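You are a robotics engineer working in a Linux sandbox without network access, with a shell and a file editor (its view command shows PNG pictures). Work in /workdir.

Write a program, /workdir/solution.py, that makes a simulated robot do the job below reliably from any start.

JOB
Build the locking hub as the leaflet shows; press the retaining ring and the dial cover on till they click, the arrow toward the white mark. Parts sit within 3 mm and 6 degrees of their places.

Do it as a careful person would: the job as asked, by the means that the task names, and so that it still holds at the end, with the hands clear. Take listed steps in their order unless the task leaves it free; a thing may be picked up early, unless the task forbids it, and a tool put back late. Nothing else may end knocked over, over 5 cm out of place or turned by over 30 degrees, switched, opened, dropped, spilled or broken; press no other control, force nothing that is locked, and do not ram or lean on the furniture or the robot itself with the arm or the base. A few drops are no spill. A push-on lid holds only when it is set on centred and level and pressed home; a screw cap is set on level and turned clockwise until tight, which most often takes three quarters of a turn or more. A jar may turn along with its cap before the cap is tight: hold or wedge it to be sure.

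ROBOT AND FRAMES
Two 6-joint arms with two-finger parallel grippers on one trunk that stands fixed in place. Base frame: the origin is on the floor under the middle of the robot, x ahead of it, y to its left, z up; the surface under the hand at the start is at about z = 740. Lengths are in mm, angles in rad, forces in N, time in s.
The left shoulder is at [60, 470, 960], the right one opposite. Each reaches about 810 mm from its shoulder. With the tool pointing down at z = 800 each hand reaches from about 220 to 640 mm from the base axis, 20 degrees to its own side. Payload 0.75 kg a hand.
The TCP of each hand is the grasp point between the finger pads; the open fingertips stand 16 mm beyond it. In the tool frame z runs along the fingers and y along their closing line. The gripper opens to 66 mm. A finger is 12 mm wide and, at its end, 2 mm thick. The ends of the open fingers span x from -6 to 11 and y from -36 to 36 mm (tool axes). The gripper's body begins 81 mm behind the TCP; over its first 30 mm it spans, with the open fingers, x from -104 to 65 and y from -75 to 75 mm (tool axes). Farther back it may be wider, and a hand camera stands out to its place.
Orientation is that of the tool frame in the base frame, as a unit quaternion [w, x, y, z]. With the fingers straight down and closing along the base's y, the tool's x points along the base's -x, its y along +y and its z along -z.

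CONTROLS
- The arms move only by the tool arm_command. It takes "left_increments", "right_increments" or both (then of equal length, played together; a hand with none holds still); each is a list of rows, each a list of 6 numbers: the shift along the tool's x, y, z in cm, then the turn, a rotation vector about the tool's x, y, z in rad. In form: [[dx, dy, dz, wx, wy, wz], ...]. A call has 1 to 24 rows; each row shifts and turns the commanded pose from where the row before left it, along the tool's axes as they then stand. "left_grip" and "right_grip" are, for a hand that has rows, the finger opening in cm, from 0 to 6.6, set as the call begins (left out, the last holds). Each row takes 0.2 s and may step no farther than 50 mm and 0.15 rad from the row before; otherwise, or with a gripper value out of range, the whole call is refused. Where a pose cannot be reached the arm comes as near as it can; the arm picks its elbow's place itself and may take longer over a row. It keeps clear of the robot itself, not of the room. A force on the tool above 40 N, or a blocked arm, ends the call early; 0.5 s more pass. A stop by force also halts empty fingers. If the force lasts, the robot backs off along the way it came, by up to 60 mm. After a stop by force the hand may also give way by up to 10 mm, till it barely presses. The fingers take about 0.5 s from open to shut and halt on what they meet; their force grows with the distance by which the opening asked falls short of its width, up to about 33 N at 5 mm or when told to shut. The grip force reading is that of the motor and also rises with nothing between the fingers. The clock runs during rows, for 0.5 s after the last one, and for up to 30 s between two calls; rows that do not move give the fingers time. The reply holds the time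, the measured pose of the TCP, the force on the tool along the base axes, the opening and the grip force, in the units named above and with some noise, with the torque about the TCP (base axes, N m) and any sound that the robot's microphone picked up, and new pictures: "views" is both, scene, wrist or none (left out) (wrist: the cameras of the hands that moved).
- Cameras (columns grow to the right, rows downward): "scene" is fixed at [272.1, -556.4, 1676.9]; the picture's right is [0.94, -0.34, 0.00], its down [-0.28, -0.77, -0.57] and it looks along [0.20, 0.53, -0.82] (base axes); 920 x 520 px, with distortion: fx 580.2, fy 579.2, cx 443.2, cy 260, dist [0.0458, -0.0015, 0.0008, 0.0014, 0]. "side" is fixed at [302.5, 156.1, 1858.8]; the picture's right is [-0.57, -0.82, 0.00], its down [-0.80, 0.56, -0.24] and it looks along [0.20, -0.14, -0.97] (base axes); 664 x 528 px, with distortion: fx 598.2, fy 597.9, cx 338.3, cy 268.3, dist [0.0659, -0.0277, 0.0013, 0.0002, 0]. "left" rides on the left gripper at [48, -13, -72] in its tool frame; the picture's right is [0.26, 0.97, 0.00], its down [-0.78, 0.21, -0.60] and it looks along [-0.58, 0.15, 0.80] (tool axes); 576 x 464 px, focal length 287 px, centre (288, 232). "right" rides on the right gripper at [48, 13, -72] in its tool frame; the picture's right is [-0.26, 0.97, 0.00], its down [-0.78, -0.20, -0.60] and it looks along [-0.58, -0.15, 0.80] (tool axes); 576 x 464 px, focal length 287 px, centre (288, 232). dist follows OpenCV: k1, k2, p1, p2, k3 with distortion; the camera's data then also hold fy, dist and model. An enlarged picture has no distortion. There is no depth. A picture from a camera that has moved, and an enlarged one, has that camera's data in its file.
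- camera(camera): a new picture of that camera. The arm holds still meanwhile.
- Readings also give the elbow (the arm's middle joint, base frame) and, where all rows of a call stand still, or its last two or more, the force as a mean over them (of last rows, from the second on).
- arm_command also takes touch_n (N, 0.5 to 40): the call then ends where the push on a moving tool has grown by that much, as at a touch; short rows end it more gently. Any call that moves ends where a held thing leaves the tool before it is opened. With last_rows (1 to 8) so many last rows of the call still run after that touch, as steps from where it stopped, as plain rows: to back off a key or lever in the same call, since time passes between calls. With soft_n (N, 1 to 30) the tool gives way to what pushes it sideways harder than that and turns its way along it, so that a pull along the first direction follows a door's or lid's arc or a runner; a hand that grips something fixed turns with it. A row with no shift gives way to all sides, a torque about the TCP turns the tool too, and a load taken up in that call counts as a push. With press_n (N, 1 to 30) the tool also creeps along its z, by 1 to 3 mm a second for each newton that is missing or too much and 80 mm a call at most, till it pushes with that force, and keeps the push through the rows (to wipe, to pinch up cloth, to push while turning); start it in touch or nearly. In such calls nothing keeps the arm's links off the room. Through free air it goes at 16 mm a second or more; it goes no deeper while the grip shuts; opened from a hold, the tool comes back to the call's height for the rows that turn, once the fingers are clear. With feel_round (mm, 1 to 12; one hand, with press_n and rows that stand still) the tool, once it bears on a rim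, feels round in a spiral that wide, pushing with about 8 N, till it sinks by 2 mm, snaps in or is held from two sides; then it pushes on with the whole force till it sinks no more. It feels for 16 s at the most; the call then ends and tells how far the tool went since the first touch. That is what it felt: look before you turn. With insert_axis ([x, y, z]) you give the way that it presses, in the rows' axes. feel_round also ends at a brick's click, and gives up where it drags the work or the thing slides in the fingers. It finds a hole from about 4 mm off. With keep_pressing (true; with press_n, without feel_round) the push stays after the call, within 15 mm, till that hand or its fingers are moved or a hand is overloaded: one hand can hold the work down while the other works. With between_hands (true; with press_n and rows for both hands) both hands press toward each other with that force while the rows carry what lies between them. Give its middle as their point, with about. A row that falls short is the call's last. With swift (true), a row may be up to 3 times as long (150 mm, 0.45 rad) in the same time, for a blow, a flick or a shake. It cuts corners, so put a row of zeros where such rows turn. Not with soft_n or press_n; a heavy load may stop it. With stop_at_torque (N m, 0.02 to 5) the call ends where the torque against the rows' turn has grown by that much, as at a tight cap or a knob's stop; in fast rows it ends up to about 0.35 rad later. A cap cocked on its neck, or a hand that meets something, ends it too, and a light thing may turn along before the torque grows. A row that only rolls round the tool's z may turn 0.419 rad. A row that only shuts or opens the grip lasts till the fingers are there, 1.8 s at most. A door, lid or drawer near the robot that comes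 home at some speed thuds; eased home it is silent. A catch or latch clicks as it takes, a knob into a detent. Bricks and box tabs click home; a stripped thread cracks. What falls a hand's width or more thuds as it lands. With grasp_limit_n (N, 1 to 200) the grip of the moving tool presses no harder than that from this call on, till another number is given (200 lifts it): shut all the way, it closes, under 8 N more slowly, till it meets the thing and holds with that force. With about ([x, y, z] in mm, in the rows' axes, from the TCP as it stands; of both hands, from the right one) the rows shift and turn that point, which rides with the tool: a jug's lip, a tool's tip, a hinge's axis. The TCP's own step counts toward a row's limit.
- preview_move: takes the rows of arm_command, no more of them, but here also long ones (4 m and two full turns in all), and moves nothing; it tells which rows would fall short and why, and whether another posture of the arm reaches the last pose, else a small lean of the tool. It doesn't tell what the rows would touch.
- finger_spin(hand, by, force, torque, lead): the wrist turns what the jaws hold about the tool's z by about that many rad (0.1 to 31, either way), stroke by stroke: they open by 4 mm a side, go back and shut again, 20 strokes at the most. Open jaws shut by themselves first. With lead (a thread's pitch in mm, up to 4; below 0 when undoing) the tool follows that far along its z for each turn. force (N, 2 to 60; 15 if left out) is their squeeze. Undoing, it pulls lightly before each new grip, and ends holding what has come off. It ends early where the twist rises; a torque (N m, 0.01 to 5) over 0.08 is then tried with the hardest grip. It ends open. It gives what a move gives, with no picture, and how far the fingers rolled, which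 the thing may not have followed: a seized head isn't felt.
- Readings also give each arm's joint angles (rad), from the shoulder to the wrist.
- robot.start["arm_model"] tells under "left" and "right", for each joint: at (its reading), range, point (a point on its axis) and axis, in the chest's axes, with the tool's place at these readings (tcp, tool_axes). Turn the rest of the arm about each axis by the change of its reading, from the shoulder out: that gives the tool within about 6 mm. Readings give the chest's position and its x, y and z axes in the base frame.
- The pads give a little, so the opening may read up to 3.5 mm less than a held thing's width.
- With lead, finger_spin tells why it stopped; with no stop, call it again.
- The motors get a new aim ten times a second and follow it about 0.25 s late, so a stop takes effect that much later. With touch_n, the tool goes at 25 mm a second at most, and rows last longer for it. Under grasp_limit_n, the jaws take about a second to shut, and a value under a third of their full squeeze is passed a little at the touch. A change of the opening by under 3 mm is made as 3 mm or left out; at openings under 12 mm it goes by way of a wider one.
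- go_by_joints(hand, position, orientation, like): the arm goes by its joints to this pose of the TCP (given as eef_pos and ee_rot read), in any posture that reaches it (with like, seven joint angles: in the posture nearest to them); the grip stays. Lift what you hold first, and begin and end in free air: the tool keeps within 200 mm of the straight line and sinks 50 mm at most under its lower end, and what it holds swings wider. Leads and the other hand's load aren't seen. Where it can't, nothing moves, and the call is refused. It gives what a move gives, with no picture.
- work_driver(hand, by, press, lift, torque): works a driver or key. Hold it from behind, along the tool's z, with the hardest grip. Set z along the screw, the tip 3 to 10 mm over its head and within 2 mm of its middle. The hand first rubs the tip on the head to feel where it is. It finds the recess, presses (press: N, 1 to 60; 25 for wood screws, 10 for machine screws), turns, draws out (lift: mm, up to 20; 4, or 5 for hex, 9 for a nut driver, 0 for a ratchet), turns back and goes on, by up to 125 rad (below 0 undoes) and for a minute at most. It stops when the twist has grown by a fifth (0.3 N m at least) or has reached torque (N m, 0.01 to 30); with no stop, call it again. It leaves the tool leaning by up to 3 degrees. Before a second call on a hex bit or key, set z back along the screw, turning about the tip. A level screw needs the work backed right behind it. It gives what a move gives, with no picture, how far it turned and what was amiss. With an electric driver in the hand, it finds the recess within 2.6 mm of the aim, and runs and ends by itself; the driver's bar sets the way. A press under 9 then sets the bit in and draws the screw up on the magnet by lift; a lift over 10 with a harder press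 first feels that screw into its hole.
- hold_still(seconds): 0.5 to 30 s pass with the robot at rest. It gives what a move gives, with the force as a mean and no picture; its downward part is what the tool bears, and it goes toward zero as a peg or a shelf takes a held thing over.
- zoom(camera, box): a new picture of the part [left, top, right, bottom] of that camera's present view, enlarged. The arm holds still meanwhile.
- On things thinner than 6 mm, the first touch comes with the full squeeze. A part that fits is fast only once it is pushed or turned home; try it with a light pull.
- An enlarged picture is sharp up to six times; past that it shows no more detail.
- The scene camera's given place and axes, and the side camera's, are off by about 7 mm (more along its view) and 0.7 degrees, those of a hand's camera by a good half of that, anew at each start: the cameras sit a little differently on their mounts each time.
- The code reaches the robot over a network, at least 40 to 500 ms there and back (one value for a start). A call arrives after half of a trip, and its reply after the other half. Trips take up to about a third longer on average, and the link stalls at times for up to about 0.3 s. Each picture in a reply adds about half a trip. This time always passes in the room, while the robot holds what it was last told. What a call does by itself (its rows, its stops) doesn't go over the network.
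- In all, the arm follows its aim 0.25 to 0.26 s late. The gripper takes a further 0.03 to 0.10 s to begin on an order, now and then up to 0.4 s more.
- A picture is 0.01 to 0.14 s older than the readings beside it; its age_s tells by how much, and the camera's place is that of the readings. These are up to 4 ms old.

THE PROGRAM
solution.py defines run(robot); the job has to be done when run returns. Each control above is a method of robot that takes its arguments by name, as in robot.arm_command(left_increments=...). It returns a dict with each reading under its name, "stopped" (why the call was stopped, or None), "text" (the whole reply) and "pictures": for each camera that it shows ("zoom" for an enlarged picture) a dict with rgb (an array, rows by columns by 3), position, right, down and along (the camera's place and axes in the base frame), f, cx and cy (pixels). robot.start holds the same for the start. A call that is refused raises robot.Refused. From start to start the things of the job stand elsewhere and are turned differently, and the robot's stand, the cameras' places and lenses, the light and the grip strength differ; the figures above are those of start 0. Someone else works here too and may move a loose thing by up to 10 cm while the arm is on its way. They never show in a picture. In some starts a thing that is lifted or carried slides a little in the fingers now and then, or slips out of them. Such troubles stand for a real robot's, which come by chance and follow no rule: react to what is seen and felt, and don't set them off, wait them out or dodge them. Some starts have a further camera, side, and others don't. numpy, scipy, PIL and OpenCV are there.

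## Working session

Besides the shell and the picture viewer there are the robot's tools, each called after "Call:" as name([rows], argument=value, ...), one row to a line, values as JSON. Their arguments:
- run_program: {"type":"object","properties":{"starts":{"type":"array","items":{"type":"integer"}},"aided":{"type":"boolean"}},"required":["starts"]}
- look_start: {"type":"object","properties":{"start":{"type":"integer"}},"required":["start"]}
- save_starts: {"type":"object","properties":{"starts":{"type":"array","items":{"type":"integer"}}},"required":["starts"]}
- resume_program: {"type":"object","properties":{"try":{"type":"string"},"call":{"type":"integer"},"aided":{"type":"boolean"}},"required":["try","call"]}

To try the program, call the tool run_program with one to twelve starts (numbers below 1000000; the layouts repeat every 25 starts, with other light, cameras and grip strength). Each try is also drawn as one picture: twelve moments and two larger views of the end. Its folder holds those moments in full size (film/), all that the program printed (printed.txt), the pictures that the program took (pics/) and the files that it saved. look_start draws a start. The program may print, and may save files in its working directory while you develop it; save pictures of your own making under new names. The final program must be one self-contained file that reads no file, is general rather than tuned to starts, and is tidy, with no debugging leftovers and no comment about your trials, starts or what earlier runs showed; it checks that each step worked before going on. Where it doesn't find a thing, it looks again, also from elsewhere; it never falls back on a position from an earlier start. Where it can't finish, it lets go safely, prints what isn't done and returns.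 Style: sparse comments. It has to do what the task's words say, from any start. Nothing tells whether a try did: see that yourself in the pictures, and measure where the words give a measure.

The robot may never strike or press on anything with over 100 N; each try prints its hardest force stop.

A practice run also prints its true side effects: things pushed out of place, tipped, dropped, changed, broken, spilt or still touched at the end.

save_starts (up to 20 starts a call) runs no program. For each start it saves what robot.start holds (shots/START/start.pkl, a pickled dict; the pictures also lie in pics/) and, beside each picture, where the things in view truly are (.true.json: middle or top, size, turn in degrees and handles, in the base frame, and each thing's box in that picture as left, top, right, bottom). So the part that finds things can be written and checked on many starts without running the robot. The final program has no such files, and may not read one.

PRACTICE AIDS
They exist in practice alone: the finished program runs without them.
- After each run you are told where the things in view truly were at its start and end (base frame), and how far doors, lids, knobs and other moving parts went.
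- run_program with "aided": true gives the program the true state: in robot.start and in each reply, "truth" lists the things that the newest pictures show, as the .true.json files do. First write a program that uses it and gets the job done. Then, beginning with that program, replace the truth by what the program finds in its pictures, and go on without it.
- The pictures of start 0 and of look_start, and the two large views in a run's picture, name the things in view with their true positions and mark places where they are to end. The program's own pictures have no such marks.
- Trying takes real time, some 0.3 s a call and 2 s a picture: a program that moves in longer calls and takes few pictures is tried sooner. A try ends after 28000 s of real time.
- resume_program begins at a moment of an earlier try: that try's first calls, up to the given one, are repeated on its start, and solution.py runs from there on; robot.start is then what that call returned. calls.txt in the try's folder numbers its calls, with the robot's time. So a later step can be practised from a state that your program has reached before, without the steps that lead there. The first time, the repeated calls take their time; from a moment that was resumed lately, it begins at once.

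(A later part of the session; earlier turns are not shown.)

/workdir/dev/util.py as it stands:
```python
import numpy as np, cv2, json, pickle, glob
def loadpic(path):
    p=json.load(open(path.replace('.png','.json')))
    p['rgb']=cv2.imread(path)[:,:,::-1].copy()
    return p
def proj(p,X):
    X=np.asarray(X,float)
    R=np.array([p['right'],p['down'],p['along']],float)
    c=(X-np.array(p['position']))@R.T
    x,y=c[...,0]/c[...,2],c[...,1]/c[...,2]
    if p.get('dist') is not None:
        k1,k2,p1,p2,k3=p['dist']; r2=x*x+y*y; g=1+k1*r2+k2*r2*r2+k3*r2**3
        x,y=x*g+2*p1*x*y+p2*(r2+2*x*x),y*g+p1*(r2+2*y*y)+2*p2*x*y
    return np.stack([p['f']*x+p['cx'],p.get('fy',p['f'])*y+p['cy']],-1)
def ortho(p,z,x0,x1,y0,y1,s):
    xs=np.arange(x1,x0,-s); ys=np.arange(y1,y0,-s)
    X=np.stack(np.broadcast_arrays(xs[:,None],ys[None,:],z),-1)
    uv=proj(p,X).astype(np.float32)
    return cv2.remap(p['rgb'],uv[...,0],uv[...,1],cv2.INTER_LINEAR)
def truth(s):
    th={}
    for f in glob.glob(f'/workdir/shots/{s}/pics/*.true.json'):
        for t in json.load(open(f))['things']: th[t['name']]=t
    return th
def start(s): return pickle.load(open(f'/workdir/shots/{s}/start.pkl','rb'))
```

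```bash
cd /workdir/dev; cat src/p5.py
```

```text
FIELDS = [(x, y) for x in (370, 630) for y in (-440, -100, 240)]
RETRIES = [(0, 0, 0), (0, 0, 0), (0.8, 0, 1.5), (-0.8, 0, -1.5), (0, 0.8, -1.5), (0, -0.8, 1.5)]
EASIEST_FIRST = (COVER, RETURN_SPRING, WASHER, RING, DIAL_SPRING, CUP, CLUTCH, GEAR)
SWINGS = (0, 0.5, -0.5)
SLANTS = [(0, 0, 0)] + [(x, y, 0) for x, y in around(0.45, 6)]


class Scout(Planner):
    """Finds the hub and the parts."""

    def __init__(self, robot):
        super().__init__({side: Hand(robot, side) for side in ('left', 'right')}, make_parts())
        self.robot, self.right = robot, self.hands['right']
        self.done = []
        self.camera_errors = {}
        self.hub_sag = np.eye(4)

    def park(self, hand, aside=-0.1):
        home = hand.facing(hand.shoulder + (230, aside * hand.shoulder[1], 30), 0)
        if norm(hand.offset(home)) > 40:
            self.travel(hand, home)

    def use(self, hand):
        for other in self.hands.values():
            if other is not hand:
                self.park(other)

    def peer(self, hand, at, distance, swing=0.0):
        """Brings the open hand to where its camera looks down on a point."""
        lean = np.interp(norm(at[:2] - hand.shoulder[:2]), (400, 750), (-5 * DEG, 25 * DEG))
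        self.use(hand)
        self.travel(hand, hand.facing(at, lean, swing) @ pose((12, 0, -distance)))
        if hand.width < 65:
            hand.grip(66)

    def fixed_views(self):
        """Views of the table from the fixed cameras, each with the middle of the field that it covers."""
        cameras = [name for name in ('side', 'scene') if name in self.robot.start['pictures']]
        for aside in (-0.1, 0.35):
            for hand in self.hands.values():
                self.park(hand, aside)
            for name in cameras:
                whole = self.robot.start['pictures'][name]
                error, table, views = pose(self.camera_errors.get(name, (0, 0, 0))), table_colour(whole), []
                for x, y in FIELDS:
                    box = View(whole).box([(x + u, y + v, TABLE + z) for u in (-170, 170) for v in (-210, 210) for z in (0, 50)])
                    views.append((View(self.robot.zoom(camera=name, box=box)['pictures']['zoom'], error, table), (x, y)))
                yield name, views

    def sweep(self, near=None):
        """Views of the table from the hands' cameras, row by row or outward from a place."""
        fields = [(x, y) for y in range(-520, 400, 150) for x in (360, 510, 660)]
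        for x, y in fields if near is None else sorted(fields, key=lambda field: norm(near[:2, 3] - field)):
            hand = self.hands['left' if y > 0 else 'right']
            self.peer(hand, np.array([x - 60, y, TABLE]), 190)
            yield None, [(hand.look(), (x, y))]

    def genuine(self, view, shape, place):
        """Whether a find is the thing itself, and neither its picture on the leaflet nor something like it."""
        if shape is CUP:
            face = view.colours(place, np.vstack([circle(radius, 0)[:, :3] for radius in (17, 22, 27)])).sum(1)
            if len(face) < 20 or np.percentile(face, 12) < 0.45 * np.percentile(face, 70):
                return False
        if shape is HUB or abs(apply(inv(self.hub), place[:3, 3])[:2]).max() < 125:
            return True
        if place[2, 3] < TABLE + shape.height - 20 or view.bare_share(shape, place) < 0.28:
            return False
        if shape in (RING, DIAL_SPRING):
            ring, spring = (view.locate(like, place, 6, (8, 8, 8, 0.12))[0] for like in (RING, DIAL_SPRING))
            return (ring > spring - 0.07) == (shape is RING)
        return True

    def spot(self, shape, height, views, taken=(), doubted=()):
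        """The place of a shape in some views, if it shows there."""
        leads = [(fit, view, guess) for view, field in views for fit, guess in view.scan(shape, np.r_[field, height], (150, 190))
                 if all(norm(guess[:2, 3] - place[:2, 3]) > radius for place, radius in taken)]
        best = 0.4 if shape.period else 0.53, None
        for _, view, guess in sorted(leads, key=lambda lead: -lead[0] / (1 + (lead[2][0, 3] > 720)))[:20]:
            score, place = view.locate(shape, guess, 10, (5, 5, 3, 0.12))
            score -= 0.12 * sum(norm((place - other)[:2, 3]) < 20 for other in doubted)
            if score > best[0] and view.has_colour(shape, place) and self.genuine(view, shape, place):
                best = score, place
            if best[0] > (0.55 if shape.period else 0.68):
                break
        return best[1]

    def rummage(self, part, view, field):
        """The place of a fallen part in a view, at any slant and on whatever it has come to lie."""
        shape, best = part.shape, (0.64, None)
        supports = np.vstack([self.posts(part), (*field, 2000, TABLE)])
        for slant in SLANTS:
            for height in range(5, 100 if norm(self.hub[:2, 3] - field) < 220 else 30, 20):
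                guess = pose((*field, TABLE + shape.height + height), slant)
                score, place = view.locate(shape, guess, 125, (10, 10, 10, 0.2))
                score -= 0.12 * sum(norm((place - other)[:2, 3]) < 20 for other in part.doubted)
                if score > best[0] and clearance(shape.hull(place), supports) < 15:
                    if view.has_colour(shape, place) and self.genuine(view, shape, place):
                        best = score, place
        return best[1]

    def survey(self, outlooks, wanted):
        """Looks for all that has no known place, until the wanted parts are found."""
        for camera, views in outlooks:
            if self.hub is None or camera and camera not in self.camera_errors:
                self.anchor(camera, views)
            if self.hub is None:
                continue
            for part in sorted(self.parts, key=lambda part: EASIEST_FIRST.index(part.shape)):
                if part.place is None:
                    taken = [(self.hub, 75)] + [(other.place, other.shape.radius) for other in self.parts if other.place is not None]
                    height = TABLE + part.shape.height + (12 if part.shape.height < 6 else 3)
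                    part.place = self.spot(part.shape, height, views, taken, part.doubted)
            if camera:
                self.map_board(views)
            if all(part.place is not None for part in wanted):
                return

    def find(self, part):
        self.survey(self.fixed_views(), [part])
        if part.place is None and part.let_go is None:
            self.survey(self.sweep(), [part])
        if part.place is None:
            for _, views in self.sweep(part.let_go):
                part.place = self.rummage(part, *views[0])
                if part.place is not None:
                    return
            raise Failed(f'the {part.name} was not found')

    def anchor(self, camera, views):
        """Finds the hub, and by it the error of a fixed camera."""
        seen = self.spot(HUB, TABLE + 90, views)
        if seen is not None and self.hub is None:
            self.measure_hub(seen)
        if seen is not None and self.hub is not None and camera:
            self.camera_errors[camera] = (*(self.hub - seen)[:2, 3], 0)
            for view, _ in views:
                view.camera = pose(self.camera_errors[camera]) @ view.camera

    def map_board(self, views):
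        posts = {tuple(post) for post in self.board}
        for view, field in views:
            image, known = view.plan(np.r_[field, TABLE + 10], (150, 180), 15)
            cells = np.argwhere(known & view.is_board(image))
            posts |= {(*(field + 15 * (cell - (10, 12))), 11, TABLE + 10) for cell in cells}
        self.board = np.array(sorted(posts)).reshape(-1, 4)

    def measure_hub(self, guess):
        """Finds the hub and its white mark from close by. The hub's x axis points at the mark."""
        hand = self.right
        for swing in SWINGS:
            self.peer(hand, guess[:3, 3] - (12, 0, 0), 110, swing)
            view = hand.look()
            score, place = view.locate(HUB, level(guess), 60, (15, 15, 15, 0.1), heights=(0, 8, -8))
            if score > 0.55:
                guess = hand.level_by(place, view)
                marked = max((guess @ spin(turn) for turn in sixths(0)), key=lambda m: whiteness(view, m))
                if whiteness(view, marked) > 25:
                    self.hub, self.hub_sag = marked, hand.sag
                    return

    def stack(self):
        return [(part.shape, part.place) for part in self.done]

    def see_hub(self, view, hidden_by=(), least=0.45):
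        """Measures the hub anew if enough of it is in sight."""
        shape = COVERED_HUB if any(other is COVER for other, _ in hidden_by) else STUDDED_HUB
        score, place = view.locate(shape, self.hub, 12, (5, 5, 5, 0.03), [*hidden_by, *self.stack()], turn=0.05)
        if score > least:
            self.hub = self.right.level_by(place, view)
            self.hub_sag = self.right.sag
        return score > least

    def seated(self, part):
        return self.hub @ pose((0, 0, part.seat), (0, 0, part.turns[0]))

    def see(self, hand, part, reach, turn=None):
        """Measures a part where it lies."""
        if not hand.overlooks(part.place):
            return
        view = hand.look(part.shape.hull(part.place, reach))
        afresh, wide = turn is None, reach > 20
        score, place = view.locate(part.shape, part.place, reach, (12, 12, 12, 0.12) if wide else (4, 4, 4, 0.04),
                                   turn=turn, heights=(0, 8, -8) if wide else (0,))
        likely = not afresh or (score > 0.72 or view.has_colour(part.shape, place)) and self.genuine(view, part.shape, place)
        crowded = any(norm((other.place - place)[:3, 3]) < 25 for other in self.parts if other is not part and other.place is not None)
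        if score < (0.64 if crowded and afresh else 0.5) or not likely:
            part.doubted += [part.place] * afresh
            part.place = None
            raise Again(f'the {part.name} is not where it was')
        if part.shape is COVER and afresh:
            place = view.locate(DIAL, place, 2, (0.3, 0.3, 0.3, 0.002))[1]
        place = hand.level_by(place, view) if tilt(place) < (7 if wide else 3) * DEG else place
        if part.shape in (WASHER, RING) and afresh:
            score, rails = view.locate(RAILS, raised(place, -part.shape.height), 3, (1, 1, 0.5, 0.005), [(part.shape, place)])
            part.ways = ACROSS_RAILS if score > 0.3 else ANY_WAY
            place = place @ spin(heading(inv(place) @ rails))
        part.place = place

    def see_neighbours(self, hand, part):
        for other in self.parts:
            if other is not part and other not in self.done and other.place is not None:
                if norm((other.place - part.place)[:2, 3]) < other.shape.radius + part.shape.radius + 45:
                    view = hand.look(other.shape.hull(other.place, 20))
                    score, place = view.locate(other.shape, other.place, 20, (8, 8, 8, 0.1), [(part.shape, part.place)])
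                    other.place = place if score > 0.55 else other.place

    def see_held(self, hand, view):
        part, grip = hand.held
        others = [(HUB, self.hub)] + self.stack()
        score, place = view.locate(part.shape, hand.at @ grip, 4, (2, 2, 2, 0.05), others, turn=0.06)
        if score < 0.6:
            for angle in (0, -0.2, 0.2, -0.4, 0.4):
                pivoted = hand.at @ pose((0, 0, 12), (0, angle, 0)) @ pose((0, 0, -12)) @ grip
                rival, there = view.locate(part.shape, pivoted, 10, (4, 4, 4, 0.1), others, turn=0.3)
                if rival - 0.12 > score:
                    score, place = rival - 0.12, there
        if score < 0.4:
            raise Again(f'the {part.name} has slipped')
        hand.held = part, inv(hand.at) @ place

    def see_seat(self, part):
        """Where a part lies in the hub, relative to its seat; None if it isn't seen there."""
        hand, part.place = self.right, None
        for swing in SWINGS:
            self.peer(hand, self.hub[:3, 3], 70 + max(0, part.seat), swing)
            view = hand.look((STUDDED_HUB if part.shape is COVER else HUB).hull(self.hub, 15))
            if not self.see_hub(view, [(part.shape, self.seated(part))]):
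                continue
            others, best = [(HUB, self.hub)] + self.stack(), 0.55
            for height in np.arange(0, part.entry - part.seat + 6, 5):
                score, place = view.locate(part.shape, raised(self.seated(part), height), 8, (3, 3, 3, 0.08), others, turn=0.1)
                if score > best and self.genuine(view, part.shape, place):
                    best, part.place = score, place
                if best > 0.7:
                    break
            if part.place is not None:
                return inv(self.seated(part)) @ part.place


class Job(Scout):
    def approach(self, part):
        """Looks at a part and brings a hand over it; gives the plan for it."""
        hand = self.plan(part)[0]
        self.peer(hand, part.place[:3, 3], 100)
        self.see(hand, part, 50)
        self.see_neighbours(hand, part)
        for _ in range(3):
            hand, grasp, spot = self.plan(part)
            if grasp is None:
                raise Failed(f'the {part.name} is out of reach')
            self.use(hand)
            if part.shape is COVER and spot is None:
                # The cover will hide the hub, so that is measured first in the same posture.
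                self.travel(hand, raised(self.hub, part.entry + 10) @ grasp)
                self.see_hub(hand.look(STUDDED_HUB.hull(self.hub)))
            expected = strain(hand, part.place @ grasp)
            back = np.interp(grasp[2, 0], (-0.8, -0.5), (45, 0))
            self.travel(hand, raised(part.place @ grasp, part.depth + 34 - back / 3) @ pose((0, 0, -back)))
            hand.grip(part.opening(grasp))
            self.see(hand, part, 30, 0.2)
            if strain(hand, part.place @ grasp) < expected + 8:
                break
        return hand, grasp, spot

    def pick(self, hand, part, grasp):
        def goal(height):
            return raised(part.place @ grasp, height)

        hand.move(goal(part.depth + 15))
        if hand.descend(goal(part.depth + 7)):
            self.see(hand, part, 7, 0.05)
            hand.descend(goal(0), part.depth, 0.6 if part.span(grasp) > 60 else 1.0)
            self.see(hand, part, 4, 0.05)
        if -hand.offset(goal(0))[2] < 3.3:
            hand.held = part, inv(hand.at) @ part.place
            hand.grip(0)
            if abs(hand.width + 1.5 - part.span(grasp)) < 3.5:
                hand.rise(30)
                if hand.overlooks(hand.at @ hand.held[1]):
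                    self.see_held(hand, hand.look(part.shape.hull(hand.at @ hand.held[1], 8)))
                return
            hand.release(part.opening(grasp))
        part.missed.append(hand.at[:3, 1])
        raise Again(f'the {part.name} was not gripped well')

    def put_down(self, hand, spot):
        part, grip = hand.held
        self.travel(hand, raised(spot, 40) @ inv(grip), raised(spot, 15) @ inv(grip))
        hand.descend(raised(spot, -20) @ inv(grip), firm=5)
        height = (hand.at @ grip - spot)[2, 3]
        if height > 12:
            self.board = np.vstack([self.board, (*spot[:2, 3], part.shape.radius, TABLE + height)])
            raise Again(f'there is no room for the {part.name}')
        hand.release(part.opening(inv(grip)))
        hand.rise(35)
        part.place, part.missed = level(part.place), []
        part.ways = ANY_WAY if part.ways is ACROSS_RAILS else part.ways

    def set_aside(self, hand):
        part, grip = hand.held
        posts = self.posts(part)
        spots = [pose((x, y, TABLE + part.shape.height), (0, 0, turn)) for x, y in self.free_spots(part, posts) for turn in ANY_WAY]
        self.put_down(hand, min(spots, key=lambda spot: self.cost(hand, spot @ inv(grip), 66, posts)))

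    def fetch(self, part):
        """Ends with the part in the right hand, held so that it can go in."""
        for _ in range(4):
            hand, grasp, spot = self.approach(part)
            self.pick(hand, part, grasp)
            if spot is None:
                return
            self.put_down(hand, spot)
        raise Again(f'the {part.name} was not brought to the hub')

    def watch(self):
        """Measures the hub and the held part in one picture; gives the part's pose in the hub's frame."""
        hand = self.right
        part, grip = hand.held
        covering = part.shape is COVER
        hub = circle(100, -40) if covering else circle(55, 0)
        view = hand.look(np.vstack([apply(self.hub, hub[:, :3]), part.shape.hull(hand.at @ grip, 5)]))
        self.see_held(hand, view)
        self.see_hub(view, [(part.shape, hand.at @ hand.held[1])], 0.68 if covering else 0.45)
        return inv(self.hub) @ hand.at @ hand.held[1]

    def insert(self, part):
        hand = self.right
        turn = self.best_turn(part, inv(hand.held[1]))[1]
        hand.sag = self.hub_sag
        shift = np.eye(4)

        def goal(height):
            return self.hub @ pose((0, 0, height), (0, 0, turn)) @ shift @ inv(hand.held[1])

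        self.travel(hand, goal(part.entry + 34))
        for x, y, twist in RETRIES:
            shift = pose((x, y, 0), (0, 0, twist * DEG))
            self.watch()
            if strain(hand, goal(part.entry)) > 40:
                break
            for _ in range(2):
                hand.move(goal(part.entry + 16))
                hand.descend(goal(part.entry + 7))
                self.watch()
                if norm(rotvec(inv(hand.at) @ goal(0))) < 2 * DEG:
                    break
            hand.descend(goal(part.release), part.entry - part.release, firm=7.5)
            now = self.watch()
            if now[2, 3] < part.release + 3 and tilt(now) < 8 * DEG:
                if part.shape is COVER:
                    self.press()
                hand.release(hand.width + 6)
                return hand.rise(35)
            hand.rise(part.entry + 30 - now[2, 3])
        raise Again(f'the {part.name} does not go in')

    def push(self, part):
        """Presses a part down with the fingertips."""
        hand = self.right
        hand.grip(part.push)
        over = raised(self.hub, part.handle)
        grasp = min((part.grasp(way, lean) for way in ANY_WAY for lean in LEANS[LEANS >= 0]),
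                    key=lambda g: strain(hand, raised(over, part.seat) @ g))
        tips = apply(grasp, [(x, 0, 16) for x in (-1.45, 8.1)])
        grasp = pose(-tips[tips[:, 2].argmin()]) @ grasp
        self.travel(hand, raised(over, max(0, (part.place - self.hub)[2, 3]) + 22) @ grasp)
        if part.shape is not COVER:
            self.see_hub(hand.look(HUB.hull(self.hub, 15)), [(part.shape, part.place)])
        hand.descend(raised(self.hub, part.handle + part.seat - 4) @ grasp, 10, firm=8)
        if part.clicks:
            self.press()
        hand.rise(35)

    def press(self):
        hand = self.right
        for force in (10, 15, 20, 24, 28, 31, 34, 35):
            if hand.clicked or hand.reply['stopped']:
                break
            hand.press(force)

    def is_home(self, part):
        """Checks a part that is in the hub, and pushes it down if it sits too high."""
        if part.shape is RING and part.place is not None and not self.right.clicked:
            self.push(part)
        for pushes in range(3):
            off = self.see_seat(part)
            if off is None or norm(off[:2, 3]) > 5:
                return False
            last = pushes == 2 or part.push is None
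            level_with_seat = abs(off[2, 3]) < (3 if last else 2) and tilt(off) < (6 if last else 3) * DEG
            if level_with_seat and (self.right.clicked or not part.clicks):
                if part.shape is COVER and abs(heading(off)) > 6 * DEG:
                    raise Failed('the arrow does not point at the white mark')
                part.place = self.seated(part)
                return True
            if last:
                return False
            self.push(part)

    def recover(self):
        for hand in self.hands.values():
            if hand.tool[2, 3] < TABLE + 170:
                hand.rise(40)
            if hand.held:
                self.set_aside(hand)

    def fit(self, part):
        self.right.clicked = False
        for attempt in range(10):
            try:
                if attempt:
                    self.recover()
                if part.place is None and part.let_go is not None and norm((part.let_go - self.hub)[:2, 3]) < 80:
                    if self.is_home(part):
                        return
                if part.place is None:
                    self.find(part)
                self.fetch(part)
                self.insert(part)
                if self.is_home(part):
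                    return
                print(f'Trying again: the {part.name} is not home.')
            except Again as trouble:
                print(f'Trying again: {trouble}.')
        raise Failed(f'the {part.name} could not be fitted')

    def build(self):
        self.survey(self.fixed_views(), self.parts)
        if self.hub is None:
            self.survey(self.sweep(), self.parts)
        if self.hub is None:
            raise Failed('the hub and its white mark were not found')
        for part in self.parts[len(self.done):]:
            self.fit(part)
            self.done.append(part)

    def withdraw(self):
        """Sets down what is held and takes the hands away."""
        for _ in range(3):
            try:
                self.recover()
                for hand in self.hands.values():
                    self.park(hand)
                return
            except (Again, self.robot.Refused) as trouble:
                print(f'While withdrawing: {trouble}.')


def whiteness(view, hub):
    """How much the white mark stands out on the hub's rim and side where this pose has it."""
    stripes = [[(r, 0, 0) for r in range(42, 48)]] + [[(50, 0, -z) for z in range(3, 22, 2)]] * int(apply(inv(hub), view.eye)[0] > 60)
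    total = 0
    for stripe in stripes:
        colours = [view.colours(hub @ spin(angle), stripe) for angle in (0, 0.17, -0.17)]
        if min(map(len, colours)) > 2:
            middle, left, right = (np.median(c.min(1)) for c in colours)
            total += middle - max(left, right)
    return total


def run(robot):
    job = Job(robot)
    try:
        job.build()
    except (Failed, Again, robot.Refused) as trouble:
        print(f'Stopped: {trouble}. Not fitted:', ', '.join(part.name for part in job.parts[len(job.done):]))
    job.withdraw()
```

```bash
cd /workdir/dev; cat dbg.py ed.py brief.sh res.sh st.py t17.py vis.py stats.py; ls ../runs | tail -20
```

```text
import pickle,functools,time,os,traceback
np.set_printoptions(precision=2,suppress=True,linewidth=170)
_VIS=[];_S={'n':0,'job':None,'calls':0}
_NAMES={id(v):k for k,v in list(globals().items()) if isinstance(v,Shape)}
def _log(*a):
    with open('log.txt','a') as f: print(*a,file=f)
_loc=View.locate
def _locate(self,shape,guess,reach,spread,others=(),**k):
    t=time.time();s,m=_loc(self,shape,guess,reach,spread,others,**k)
    if not hasattr(self,'png'): self.png=cv2.imencode('.jpg',self.image.astype(np.uint8),[1,98,cv2.IMWRITE_JPEG_SAMPLING_FACTOR,cv2.IMWRITE_JPEG_SAMPLING_FACTOR_444])[1]
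    d={a:b for a,b in self.__dict__.items() if a not in('image','clear','cache')};d['clear']=np.packbits(self.clear)
    with open('vis.pkl','ab') as f: pickle.dump(dict(view=d,shape=_NAMES[id(shape)],guess=guess,reach=reach,spread=spread,others=[(_NAMES[id(a)],b) for a,b in others],k=k,score=s,place=m,call=_S['calls']),f)
    if 'mute' in _S: _S['mute'].append('%.2f'%s);_S['n']+=1;return s,m
    _log('   v%d %s r%g %.2f'%(_S['n'],_NAMES[id(shape)],reach,s),m[:3,3].round(1),'d',(m-guess)[:3,3].round(1),'tilt',(m[:2,2]/DEG).round(1),'yaw %.1f %.1fs'%(heading(m)/DEG,time.time()-t));_S['n']+=1
    return s,m
View.locate=_locate
def _wrap(cls,name,post=None):
    f=getattr(cls,name)
    def g(self,*a,**k):
        if post is None: _log('%d'%_S['calls'],name,*[getattr(x,'name',getattr(x,'side','')) for x in a])
        c=_S['calls'];r=f(self,*a,**k)
        if post: _log('  %d'%_S['calls'],name,'(%d)'%(_S['calls']-c),post(self,r,*a))
        return r
    setattr(cls,name,g)
def _pose(m): return '%s tilt %s yaw %.1f'%(m[:3,3].round(1),(m[:2,2]/DEG).round(1),heading(m)/DEG)
_wrap(Job,'see_seat',lambda s,r,p:'None' if r is None else _pose(r))
_print=print
def print(*a,**k):
    _print(*a,**k)
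    if not k: _log(_S['calls'],'PRINT',*a)
for _n in ('pick','put_down','insert','push','recover','survey','fit','find','withdraw'):
    if hasattr(Job,_n): _wrap(Job,_n)
def _surv(s,r,*a):
    if s.hub is None: return 'no hub'
    T=s.robot.truth;return 'hub %s board %d '%(s.hub[:3,3].round(),len(s.board))+' '.join('%s %s'%(p.name.split()[0],None if p.place is None else (p.place[:2,3]-(T[p.name]['centre'][:2] if p.name in T else 0)).round()) for p in s.parts)
_wrap(Job,'survey',_surv)
_spot=Scout.spot
def _sp(s,*a):
    _S['mute']=[];r=_spot(s,*a);m=_S.pop('mute');_S.setdefault('sp',[]).append('%s %s'%(_NAMES[id(a[0])],'/'.join(m)))
    return r
Scout.spot=_sp
_rum=Scout.rummage
def _ru(s,*a):
    _S['mute']=[];r=_rum(s,*a);m=_S.pop('mute');_log('  %d rummage'%_S['calls'],_S['n'],a[2],sorted(m)[-4:],None if r is None else _pose(r))
    return r
Scout.rummage=_ru
_mb=Scout.map_board
def _mbb(s,v): _mb(s,v);_log('  spot',_S['n'],*_S.pop('sp',[]))
Scout.map_board=_mbb
def _watch(s,r):
    p=s.right.held[0];t=s.robot.truth.get(p.name)
    if t:
        m=s.hub@r;sh=p.shape;c=apply(m,(0,0,(sh.tubes[:,5].max()-sh.height)/2));ray=c-apply(s.right.at,(48,13,-72))
        with open('bias.txt','a') as f: print(p.name.replace(' ','_'),*(c-s.hub[:3,3]).round(2),*t['centre'],*ray.round(1),file=f)
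    return _pose(r)
_wrap(Job,'watch',_watch)
_wrap(Planner,'plan',lambda s,r,p:'None' if r[1] is None else '%s lean %.0f q %s spot %s'%(r[0].side+' wall'*int(p.straddles(r[1])),np.arccos(-r[1][2,2])/DEG,r[0].inverse(r[0].aimed(p.place@r[1])),None if r[2] is None else r[2][:2,3]))
_wrap(Hand,'calibrate',lambda s,r,*a:s.mount)
_TR=[]
_de=Hand.descend;_st=Arm.steer
def _descend(s,g,*a,**k):
    _S['g']=g;_TR[:]=['%.1f,%.1f,%.0f'%tuple(-s.offset(g))];_S['quiet']=1;r=_de(s,g,*a,**k);_S['quiet']=0
    _log('  %d descend'%_S['calls'],r,' '.join(_TR));s.robot.flush();return r
def _steer(s,*a):
    _st(s,*a);_TR.append('%.1f,%.1f,%.0f'%tuple(-s.offset(_S['g']))+('(F%.0f)'%s.force[2] if s.force[2]>4.5 else ''))
Hand.descend=_descend;Arm.steer=_steer
_wrap(Arm,'press',lambda s,r,f:'%s F %s at %s %s'%(f,s.mean_force(),s.tool[:3,3],s.reply['stopped']))
_wrap(Arm,'grip',lambda s,r,w:'%.0f -> %.1f'%(w,s.width))
class _Robot:
    def __init__(s,r): s.r=r;s.start=r.start;s.Refused=r.Refused;s.now={};s.truth={t['name']:t for t in _things(r.start)}
    def flush(s):
        for t in s.now.values():
            o=s.truth.get(t['name']);k=lambda t:(t.get('centre',t.get('middle')),t.get('yaw'),t.get('tilt'))
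            if o and k(o)!=k(t): _log('      T',t['name'],*k(t))
            s.truth[t['name']]=t
    def __getattr__(s,n):
        def f(**k):
            _S['calls']+=1;r=getattr(s.r,n)(**k)
            for l in r['text'].split('\n'):
                if any(w in l for w in('sound','click','thud','heard','stopped in','fell short','left the','short')): _log('  %d !!'%_S['calls'],l[:230])
            s.now.update({t['name']:t for t in _things(r)})
            if not _S.get('quiet'): s.flush()
            return r
        return f
def _things(r):
    t=r.get('truth') or []
    return t.get('things',[]) if isinstance(t,dict) else t
def _save(job):
    r=job.right.reply if job.right.reply['time_s']>=job.hands['left'].reply['time_s'] else job.hands['left'].reply
    J={k:v for k,v in job.__dict__.items() if k not in('robot','right','hands','parts','done','survey')}
    d=dict(J=J,done=len(job.done),calls=_S['calls'],parts=[(p.place,p.ways is ACROSS_RAILS) for p in job.parts],start=job.robot.start,
           hands={s:{k:v for k,v in h.__dict__.items() if k in('aim','sag','mount')} for s,h in job.hands.items()})
    pickle.dump(d,open('state_%d.pkl'%_S['calls'],'wb'))
_fit=Job.fit
def _fit2(s,p):
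    if p is s.parts[len(s.done)]: _save(s)
    return _fit(s,p)
Job.fit=_fit2
_init=Scout.__init__
def _init2(s,robot):
    d=_S.get('state')
    if d is None: return _init(s,robot)
    now=robot.start;robot.start=d['start'];_init(s,robot);s.__dict__.update(d['J']);s.done=s.parts[:d['done']];_S['calls']=d['calls']
    for p,(m,r) in zip(s.parts,d['parts']):
        p.place=m
        if r: p.ways=ACROSS_RAILS
    for k,h in s.hands.items():
        h.read(now);h.__dict__.update(d['hands'][k])
        if _CFG.get('lost'): h.aim=h.q.copy()
    if _CFG.get('lost'): p=s.parts[d['done']];p.place=None;p.let_go=s.right.at
    sv=s.survey
    def once(*a): s.survey=sv
    s.survey=once
Scout.__init__=_init2
import json
_CFG=json.load(open('/workdir/dev/cfg.json'))
_run=run
def run(robot):
    if _CFG.get('noside'): robot.start['pictures'].pop('side',None)
    if _CFG.get('exec'): exec(open('/workdir/dev/'+_CFG['exec']).read(),globals())
    if robot.start['time_s']>0: _S['state']=pickle.load(open(open('/workdir/dev/resume.txt').read().strip(),'rb'))
    try: _run(_Robot(robot))
    except Exception: _log(traceback.format_exc());print(traceback.format_exc()[-400:])
def sub(f,a,b):
    s=open(f).read();assert s.count(a)==1,(f,a,s.count(a));open(f,'w').write(s.replace(a,b))
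def cut(f,a,b,new=''):
    s=open(f).read();assert s.count(a)==1,(f,a,s.count(a));i=s.index(a);j=s.index(b,i+1) if b else len(s);open(f,'w').write(s[:i]+new+s[j:])
#!/bin/bash
# brief.sh RUNPREFIX [fromline]: main lines of a log
for d in /workdir/runs/$1*; do echo "== $d"; grep -E '^[0-9]+ |plan|!!|watch|see_seat|press|descend False|survey|Error|Failed|Again' $d/log.txt | sed -E 's/descend False.* ([^ ]+ [^ ]+ [^ ]+)$/descend False .. \1/' | cut -c1-${W:-150}; done
#!/bin/bash
# res.sh RUNPREFIX CALL
ls /workdir/runs/$1*/state_$2.pkl > /workdir/dev/resume.txt && cat /workdir/dev/resume.txt && cd /workdir/dev && ./mk.sh dbg.py
from lib import *
import pickle
class FR:
    def __init__(s,st): s.start=st
def job(run,call):
    d=pickle.load(open(glob.glob(f'/workdir/runs/{run}*/state_{call}.pkl')[0],'rb'))
    s=Job(FR(d['start']));s.__dict__.update(d['J']);s.done=s.parts[:d['done']]
    for p,(m,r) in zip(s.parts,d['parts']):
        p.place=m
        if r: p.ways=ACROSS_RAILS
    for k,h in s.hands.items(): h.__dict__.update(d['hands'][k])
    return s
from st import *
import vis
L=vis.load('045_start20');s=job('045_start20',362);h=s.right;p=s.parts[6]
rail=[(x,y,z) for x in(-25,30) for y in np.linspace(-75,75,16) for z in(-81,-96,-111)]
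cube=[(54+13*a,14+13*b,-81+13*c) for a,b,c in np.random.default_rng(0).normal(size=(80,3))/1 for a,b,c in [np.array([a,b,c])/norm([a,b,c])]]
d405=[(x,y,z) for x in(-104,-60) for y in(-24,0,24) for z in(-81,-111,-140)]
motor=[(35*np.cos(a),35*np.sin(a),z) for a in np.arange(12)*np.pi/6 for z in(-120,-150,-180,-210,-240)]
posts=s.posts(p);print(s.hub[:3,3])
for i,r in enumerate(L):
    if i>118 and r['reach']==4 and r['shape']=='DIAL_SPRING':
        # hand pose from camera: zoomed camera differs in axes, so use the position only
        print(i,'eye',r['view']['camera'][:3,3].round(),'part',r['place'][:3,3].round(1))
p.place=L[121]['place']
for cost,g in s.picks(h,p,p.place,posts,FAR_LEANS,p.offsets)[:14]:
    G=p.place@g;w=p.opening(g);fing=[pt for side in(-1,1) for d in range(0,75,5) for pt in finger(side,w,d)]
    print('%.1f'%cost,'W' if p.straddles(g) else ' ','lean %.0f az %.0f'%(np.arccos(-G[2,2])/DEG,np.arctan2(G[1,2],G[0,2])/DEG),'near' if G[2,0]<0 else 'far',h.inverse(h.aimed(G)),'clear',np.round([clearance(apply(G,P),posts) for P in(rail,cube,d405,motor,fing,BODY)],1),'eye',apply(G,(48,13,-72)).round())
from lib import *
def load(run):
    L=[];f=open(glob.glob(f'/workdir/runs/{run}*/vis.pkl')[0],'rb')
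    while True:
        try: L.append(pickle.load(f))
        except EOFError: return L
def view(r):
    v=View.__new__(View);v.__dict__.update(r['view']);v.image=cv2.imdecode(v.png,1).astype(np.float32);v.cache={}
    v.clear=np.unpackbits(v.clear)[:v.image.shape[0]*v.image.shape[1]].reshape(v.image.shape[:2]);return v
def oth(r): return [(globals()[a],b) for a,b in r['others']]
def show(r,n,place=None):
    return draw(view(r),[(globals()[r['shape']],r['place'] if place is None else place,oth(r))],text='%s %s %.2f'%(n,r['shape'],r['score']))
if __name__=='__main__':
    L=load(sys.argv[1]);ids=[]
    for a in sys.argv[2:]:
        ids+=list(range(int(a.split(':')[0]),int(a.split(':')[1])+1)) if ':' in a else [int(a)]
    ids=[i for i in ids if i<len(L)]
    sheet([show(L[i],i) for i in ids],min(4,len(ids)) if len(ids)>6 else min(3,len(ids)),320 if len(ids)>6 else 440)
import glob,re,sys,collections,numpy as np
# last watch heights per part, first-look scores
W=collections.defaultdict(list);S=collections.defaultdict(list);E=collections.defaultdict(list)
for f in sorted(sum([glob.glob(f'/workdir/runs/{p}*/log.txt') for p in sys.argv[1:]],[])):
    part=None;last=None
    for l in open(f):
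        m=re.match(r'\d+ fit (.*)',l)
        if m: part=m.group(1).strip()
        m=re.search(r'watch \(\d\) \[(.*?)\]',l)
        if m: last=float(m.group(1).split()[2])
        m=re.search(r'see_seat \(\d+\) \[(.*?)\]',l)
        if m:
            E[part].append(float(m.group(1).split()[2]))
            if last is not None: W[part].append(last);last=None
        m=re.search(r'v\d+ (\w+) r50 ([\d.]+)',l)
        if m: S[m.group(1)].append(float(m.group(2)))
for k in W: print(k,'release',np.percentile(W[k],[0,25,50,75,100]).round(1),'seat',np.percentile(E[k],[0,25,50,75,100]).round(1))
for k in S: print(k,*['%.2f'%x for x in sorted(S[k])[:12]],'n',len(S[k]))
037_start15
037_start17
037_start6
037_start8
038_start12
038_start16
038_start18
038_start19
038_start42
039_start16
040_start11
041_start3
042_start3
043_start3
044_start14
045_start20
045_start21
045_start22
045_start23
045_start24
```

```bash
cd /workdir/dev; cat lib.py | head -40; awk '/^362 fit/,0' ../runs/045_start20/log.txt | cut -c1-220 | head -120
```

```text
import glob,os,sys,time
sys.path.insert(0,'/workdir/dev')
from util import loadpic,truth,start,json,pickle
for _f in sorted(glob.glob('/workdir/dev/src/p*.py')): exec(compile(open(_f).read(),_f,'exec'))
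np.set_printoptions(precision=2,suppress=True,linewidth=170)
def draw(v,items,k=1.0,text=''):
    im=cv2.resize(np.clip(v.image,0,255).astype(np.uint8)[:,:,::-1],None,fx=k,fy=k,interpolation=cv2.INTER_CUBIC).copy()
    for n,(sh,pl,oth) in enumerate(items):
        for u in v.project(apply(pl,sh.edges[v.shown(sh,pl,oth),:3])): cv2.circle(im,tuple((((u+.5)*k-.5)*16).astype(int)),16,[(255,0,255),(255,255,0),(0,0,255)][n%3],-1,cv2.LINE_AA,4)
    cv2.putText(im,text,(4,16),0,.5,(0,0,0),3);cv2.putText(im,text,(4,16),0,.5,(255,255,255),1)
    return im
def sheet(ims,cols,h=330,out='/workdir/pics/m.png'):
    ims=[cv2.resize(i,(int(i.shape[1]*h/i.shape[0]),h),interpolation=cv2.INTER_AREA) for i in ims]
    rows=[np.hstack(ims[i:i+cols]) for i in range(0,len(ims),cols)];W=max(r.shape[1] for r in rows)
    cv2.imwrite(out,np.vstack([np.pad(r,((0,0),(0,W-r.shape[1]),(0,0))) for r in rows]))
362 fit dial spring
  362 plan (0) right lean 29 q [ 0.31 -0.25  0.61  0.47  0.75 -0.74] spot None
   v119 DIAL_SPRING r50 0.84 [ 685.7 -203.7  750.1] d [ 4.2  1.7 -1. ] tilt [ 0.2 -0.1] yaw -0.0 0.1s
   v120 RING r6 0.47 [ 694.8 -201.2  737.2] d [  9.1   2.5 -12.9] tilt [ -3.9 -10.3] yaw -0.2 0.1s
   v121 DIAL_SPRING r6 0.84 [ 685.6 -203.7  750.2] d [-0.1 -0.   0.1] tilt [ 0.2 -0.1] yaw -0.0 0.0s
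  364 plan (0) right lean 34 q [ 0.32 -0.24  0.61  0.41  0.72 -0.71] spot None
  366 grip (1) 48 -> 47.9
   v122 DIAL_SPRING r30 0.86 [ 685.7 -202.   751.1] d [-0.3  1.8  0.9] tilt [-0.1 -0.3] yaw -0.0 0.1s
367 pick right dial spring 
  371 descend True -1.6,2.7,6 0.7,2.3,5 0.5,1.1,2 0.4,0.7,1(F5)
   v123 DIAL_SPRING r7 0.84 [ 685.3 -202.5  751.2] d [-0.2 -0.2  0.1] tilt [0.1 0. ] yaw -0.0 0.1s
  375 descend False 0.6,0.9,15 0.9,0.7,14(F5) 2.1,0.5,13 3.3,-0.8,12(F7)
   v124 DIAL_SPRING r4 0.84 [ 685.6 -202.3  751.1] d [ 0.2  0.1 -0.1] tilt [-0.1 -0. ] yaw -0.0 0.1s
376 PRINT Trying again: the dial spring was not gripped well.
376 recover
  377 plan (0) right wall lean 37 q [ 0.3  -0.27  0.69  0.48  0.61  2.35] spot [ 540. -320.]
  379 grip (1) 66 -> 65.9
   v125 DIAL_SPRING r50 0.84 [ 685.6 -204.1  749.7] d [ 0.1 -1.8 -1.4] tilt [0.  0.3] yaw -0.0 0.1s
   v126 RING r6 0.49 [ 695.9 -201.2  735.4] d [ 10.3   3.  -14.3] tilt [-2.3 -2.4] yaw 0.1 0.1s
   v127 DIAL_SPRING r6 0.84 [ 685.6 -204.1  749.7] d [-0. -0.  0.] tilt [0.1 0.2] yaw -0.0 0.0s
  380 plan (0) right wall lean 37 q [ 0.3  -0.27  0.7   0.49  0.61  2.33] spot [ 540. -320.]
  383 grip (1) 16 -> 16.0
   v128 DIAL_SPRING r30 0.85 [ 684.  -200.7  748.1] d [-1.7  3.  -1.7] tilt [ 3.  -7.3] yaw -0.1 0.1s
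384 pick right dial spring 
  387 descend True -0.4,0.5,7 -0.2,1.0,4 -1.2,1.0,1
   v129 DIAL_SPRING r7 0.73 [ 684.2 -201.1  749.9] d [ 0.2 -0.4  1.9] tilt [ 3.6 -5.8] yaw -0.2 0.1s
  396 descend False -1.5,1.3,13 1.0,0.4,10 0.8,-0.2,8 -0.5,-0.2,6 -0.7,-0.4,3 1.2,0.2,3 2.5,0.5,3 1.6,-0.1,2 1.4,-0.4,2(F7)
   v130 DIAL_SPRING r4 0.76 [ 684.5 -199.8  746.5] d [ 0.3  1.4 -3.4] tilt [  4.8 -10.1] yaw -0.1 0.1s
397 PRINT Trying again: the dial spring was not gripped well.
397 recover
  398 plan (0) right wall lean 34 q [ 0.3  -0.24  0.64  0.51  0.66 -0.49] spot [ 580. -360.]
  401 grip (1) 66 -> 65.9
   v131 DIAL_SPRING r50 0.85 [ 685.6 -203.4  750. ] d [ 1.1 -3.6  3.5] tilt [ 0.3 -0. ] yaw -0.1 0.1s
   v132 RING r6 0.49 [ 695.  -202.   737.5] d [  9.4   1.3 -12.6] tilt [-7.5 10. ] yaw 0.3 0.1s
   v133 DIAL_SPRING r6 0.85 [ 685.6 -203.4  750. ] d [-0.  0. -0.] tilt [0.2 0.1] yaw -0.1 0.0s
  402 plan (0) right wall lean 37 q [ 0.3  -0.27  0.7   0.5   0.6   2.33] spot [ 540. -320.]
  405 grip (1) 16 -> 16.1
   v134 DIAL_SPRING r30 0.84 [ 683.8 -201.1  749.3] d [-2.3  2.2 -0.9] tilt [ 3.4 -6.1] yaw -0.1 0.1s
406 pick right dial spring 
  410 descend True 0.9,0.2,8 0.0,1.1,5 0.2,0.1,2 0.7,-0.2,1
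   v135 DIAL_SPRING r7 0.75 [ 686.1 -206.1  751.9] d [-0.1 -0.7  4.5] tilt [ 1.6 -6.1] yaw -0.1 0.1s
  418 descend False 0.7,1.1,12 1.1,-0.2,10 0.6,-0.5,8 -0.3,-0.5,4 1.1,-0.0,4(F5) 1.3,0.8,4(F6) 2.0,1.4,3 2.6,1.0,3(F9)
   v136 DIAL_SPRING r4 0.72 [ 688.  -203.7  751.6] d [ 1.9  2.4 -0.3] tilt [ 4.  -9.7] yaw -0.2 0.1s
419 PRINT Trying again: the dial spring was not gripped well.
419 recover
  420 plan (0) right lean 34 q [ 0.3  -0.23  0.59  0.51  0.74 -0.63] spot None
  423 grip (1) 66 -> 65.9
   v137 DIAL_SPRING r50 0.85 [ 685.7 -191.5  752.2] d [-2.3 12.1  0.6] tilt [-0.1 -4.1] yaw -0.0 0.1s
   v138 RING r6 0.53 [ 696.2 -185.9  734.4] d [ 10.5   5.6 -17.9] tilt [  1.1 -13.3] yaw 0.0 0.1s
   v139 DIAL_SPRING r6 0.85 [ 685.7 -191.5  752.2] d [ 0.   0.  -0.1] tilt [-0.2 -4.1] yaw -0.0 0.0s
  424 plan (0) right wall lean 37 q [ 0.3  -0.25  0.67  0.53  0.63  2.4 ] spot [ 540. -320.]
  427 grip (1) 16 -> 16.1
   v140 DIAL_SPRING r30 0.84 [ 686.8 -202.2  749.8] d [ 1.3 -4.3 -0.4] tilt [ 0.7 -3.6] yaw -0.1 0.1s
428 pick right dial spring 
  431 descend True -0.4,0.5,7 -0.9,0.3,3 0.2,-0.3,1
   v141 DIAL_SPRING r7 0.75 [ 687.3 -205.2  751.6] d [ 0.  -0.4  2.6] tilt [ 1.1 -5.8] yaw -0.0 0.1s
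  436 descend False 0.0,0.8,14 0.1,0.6,13 -0.3,0.5,9 -1.4,0.2,4 -0.8,0.6,3(F7)
   v142 DIAL_SPRING r4 0.74 [ 687.2 -203.8  750.4] d [-0.2  1.4 -1.2] tilt [ -0.9 -10.1] yaw 0.1 0.1s
437 PRINT Trying again: the dial spring was not gripped well.
437 recover
  438 plan (0) right wall lean 34 q [ 0.32 -0.29  0.74  0.37  0.52 -0.28] spot [ 580. -360.]
  441 grip (1) 66 -> 65.9
   v143 DIAL_SPRING r50 0.83 [ 687.5 -191.9  752. ] d [ 0.3 11.9  1.6] tilt [-1.2 -2.7] yaw 0.2 0.1s
   v144 RING r6 0.48 [ 690.  -191.8  749.8] d [ 2.5  0.2 -2.2] tilt [-2.9  2.7] yaw 0.3 0.1s
   v145 DIAL_SPRING r6 0.83 [ 687.4 -192.   752.1] d [-0.1 -0.   0.1] tilt [-1.2 -2.7] yaw 0.2 0.0s
  442 plan (0) right wall lean 34 q [ 0.33 -0.21  0.54  0.34  0.73 -0.51] spot [ 580. -360.]
  444 grip (1) 16 -> 16.0
   v146 DIAL_SPRING r30 0.84 [ 688.3 -201.   750.6] d [ 2.8 -4.6  0.7] tilt [-2.1  1. ] yaw 0.2 0.1s
445 pick right dial spring 
  450 descend True 0.6,0.3,11 0.2,0.2,5 0.0,0.2,2 0.7,0.6,2 -0.3,0.1,-1
   v147 DIAL_SPRING r7 0.81 [ 686.8 -201.3  750.7] d [ 0.  -1.  -0.1] tilt [0.1 0.3] yaw 0.2 0.1s
  457 descend True -0.3,1.0,13 -0.9,0.7,10 -1.0,0.7,9 0.3,-0.0,8 -0.1,-0.1,7 0.8,-0.3,5 -1.1,-0.4,-0
   v148 DIAL_SPRING r4 0.65 [ 686.7 -201.2  751.1] d [-0.2 -0.   0.4] tilt [0.  0.4] yaw 0.2 0.2s
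  459 grip (1) 0 -> 4.1
  460 grip (1) 16 -> 16.1
460 PRINT Trying again: the dial spring was not gripped well.
460 recover
  461 plan (0) right wall lean 34 q [ 0.33 -0.23  0.58  0.31  0.69 -0.51] spot [ 580. -360.]
  463 grip (1) 66 -> 65.9
   v149 DIAL_SPRING r50 0.85 [ 686.2 -194.7  750.2] d [-0.4  5.9 -1.1] tilt [ 1.  -1.8] yaw 0.1 0.1s
   v150 RING r6 0.54 [ 696.4 -190.1  732.4] d [ 10.2   4.5 -17.7] tilt [ 1.9 -9.9] yaw 0.2 0.1s
   v151 DIAL_SPRING r6 0.85 [ 686.2 -194.7  750.2] d [-0. -0.  0.] tilt [ 1.1 -1.7] yaw 0.1 0.0s
  464 plan (0) right wall lean 39 q [ 0.31 -0.25  0.66  0.48  0.59 -0.67] spot [ 580. -360.]
  466 grip (1) 16 -> 16.1
   v152 DIAL_SPRING r30 0.84 [ 689.6 -201.8  750.9] d [ 1.8 -4.3  0.7] tilt [-2.  1.] yaw 0.1 0.1s
467 pick right dial spring 
  471 descend True -1.1,0.9,8 1.3,1.1,5 2.6,1.8,5 -0.2,-0.8,-4
   v153 DIAL_SPRING r7 0.79 [ 688.7 -202.6  751.2] d [ 0.7 -1.5  0.2] tilt [0.2 0.3] yaw 0.1 0.1s
  477 descend True -1.0,0.6,9 0.1,0.5,10 -0.7,-0.1,7 -0.7,-0.2,3 0.4,0.0,1 0.5,0.1,-0
   v154 DIAL_SPRING r4 0.70 [ 689.1 -202.   750.4] d [ 0.3  0.4 -0.8] tilt [1.9 0.6] yaw 0.1 0.1s
  479 grip (1) 0 -> 4.3
  480 grip (1) 16 -> 16.2
480 PRINT Trying again: the dial spring was not gripped well.
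480 recover
  481 plan (0) right wall lean 37 q [ 0.28 -0.23  0.64  0.6   0.66  2.34] spot [ 580. -420.]
  483 grip (1) 66 -> 65.9
   v155 DIAL_SPRING r50 0.85 [ 691.4 -196.6  751.5] d [2.  5.2 1.1] tilt [-0.9 -1.7] yaw 0.2 0.1s
   v156 RING r6 0.49 [ 706.1 -193.   730.1] d [ 14.7   3.7 -21.4] tilt [ -7.8 -11.4] yaw 0.3 0.1s
   v157 DIAL_SPRING r6 0.85 [ 691.5 -196.6  751.4] d [ 0.1  0.  -0.1] tilt [-0.9 -1.7] yaw 0.2 0.0s
  484 plan (0) right wall lean 37 q [ 0.29 -0.23  0.61  0.53  0.67  2.42] spot [ 540. -320.]
  487 grip (1) 16 -> 16.0
   v158 DIAL_SPRING r30 0.80 [ 691.7 -205.2  749. ] d [ 1.7 -5.9 -1.2] tilt [-1.4  1.7] yaw 0.2 0.1s
488 pick right dial spring 
  492 descend True -0.2,-0.1,5 -0.5,-0.1,3 -0.2,-0.0,3 -0.6,0.1,0
   v159 DIAL_SPRING r7 0.84 [ 690.3 -203.2  747.3] d [-0.4  0.9 -2.1] tilt [ 1.2 -3.3] yaw 0.2 0.1s
  501 descend False -0.3,-0.5,17 -2.7,-0.5,10 -1.6,-0.5,10 0.7,0.8,11 0.3,0.2,8 -0.2,-0.2,5 0.2,0.4,4(F6) 1.5,0.9,3(F6) 2.2,1.2,3(F8)
   v160 DIAL_SPRING r4 0.80 [ 691.2 -202.5  746.1] d [ 0.9  0.7 -1.2] tilt [ 2.  -5.7] yaw 0.2 0.1s
502 PRINT Trying again: the dial spring was not gripped well.
502 recover
  503 plan (0) right wall lean 39 q [ 0.31 -0.28  0.76  0.5   0.48 -0.46] spot [ 580. -360.]
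  506 grip (1) 66 -> 65.9
   v161 DIAL_SPRING r50 0.85 [ 691.9 -202.3  750.3] d [0.7 0.2 4.2] tilt [-0.7  1.1] yaw 0.2 0.1s
   v162 RING r6 0.50 [ 694.6 -202.1  745.4] d [ 2.7  0.1 -5. ] tilt [ 2.5 -2.3] yaw 0.1 0.3s
   v163 DIAL_SPRING r6 0.85 [ 691.9 -202.3  750.4] d [-0.1 -0.   0.1] tilt [-0.6  1. ] yaw 0.2 0.1s
  507 plan (0) right wall lean 37 q [ 0.29 -0.22  0.61  0.5   0.67  2.41] spot [ 540. -320.]
  510 grip (1) 16 -> 15.8
   v164 DIAL_SPRING r30 0.83 [ 691.7 -204.4  749.9] d [ 0.8 -3.7 -0.3] tilt [ 0.7 -1.9] yaw 0.2 0.1s
511 pick right dial spring 
  514 descend True -0.6,0.1,9 -1.6,-0.4,3 -2.0,-0.6,-1
   v165 DIAL_SPRING r7 0.83 [ 691.3 -204.4  750.1] d [-0.9  1.3  0.6] tilt [-2.7  4.6] yaw 0.1 0.1s
```

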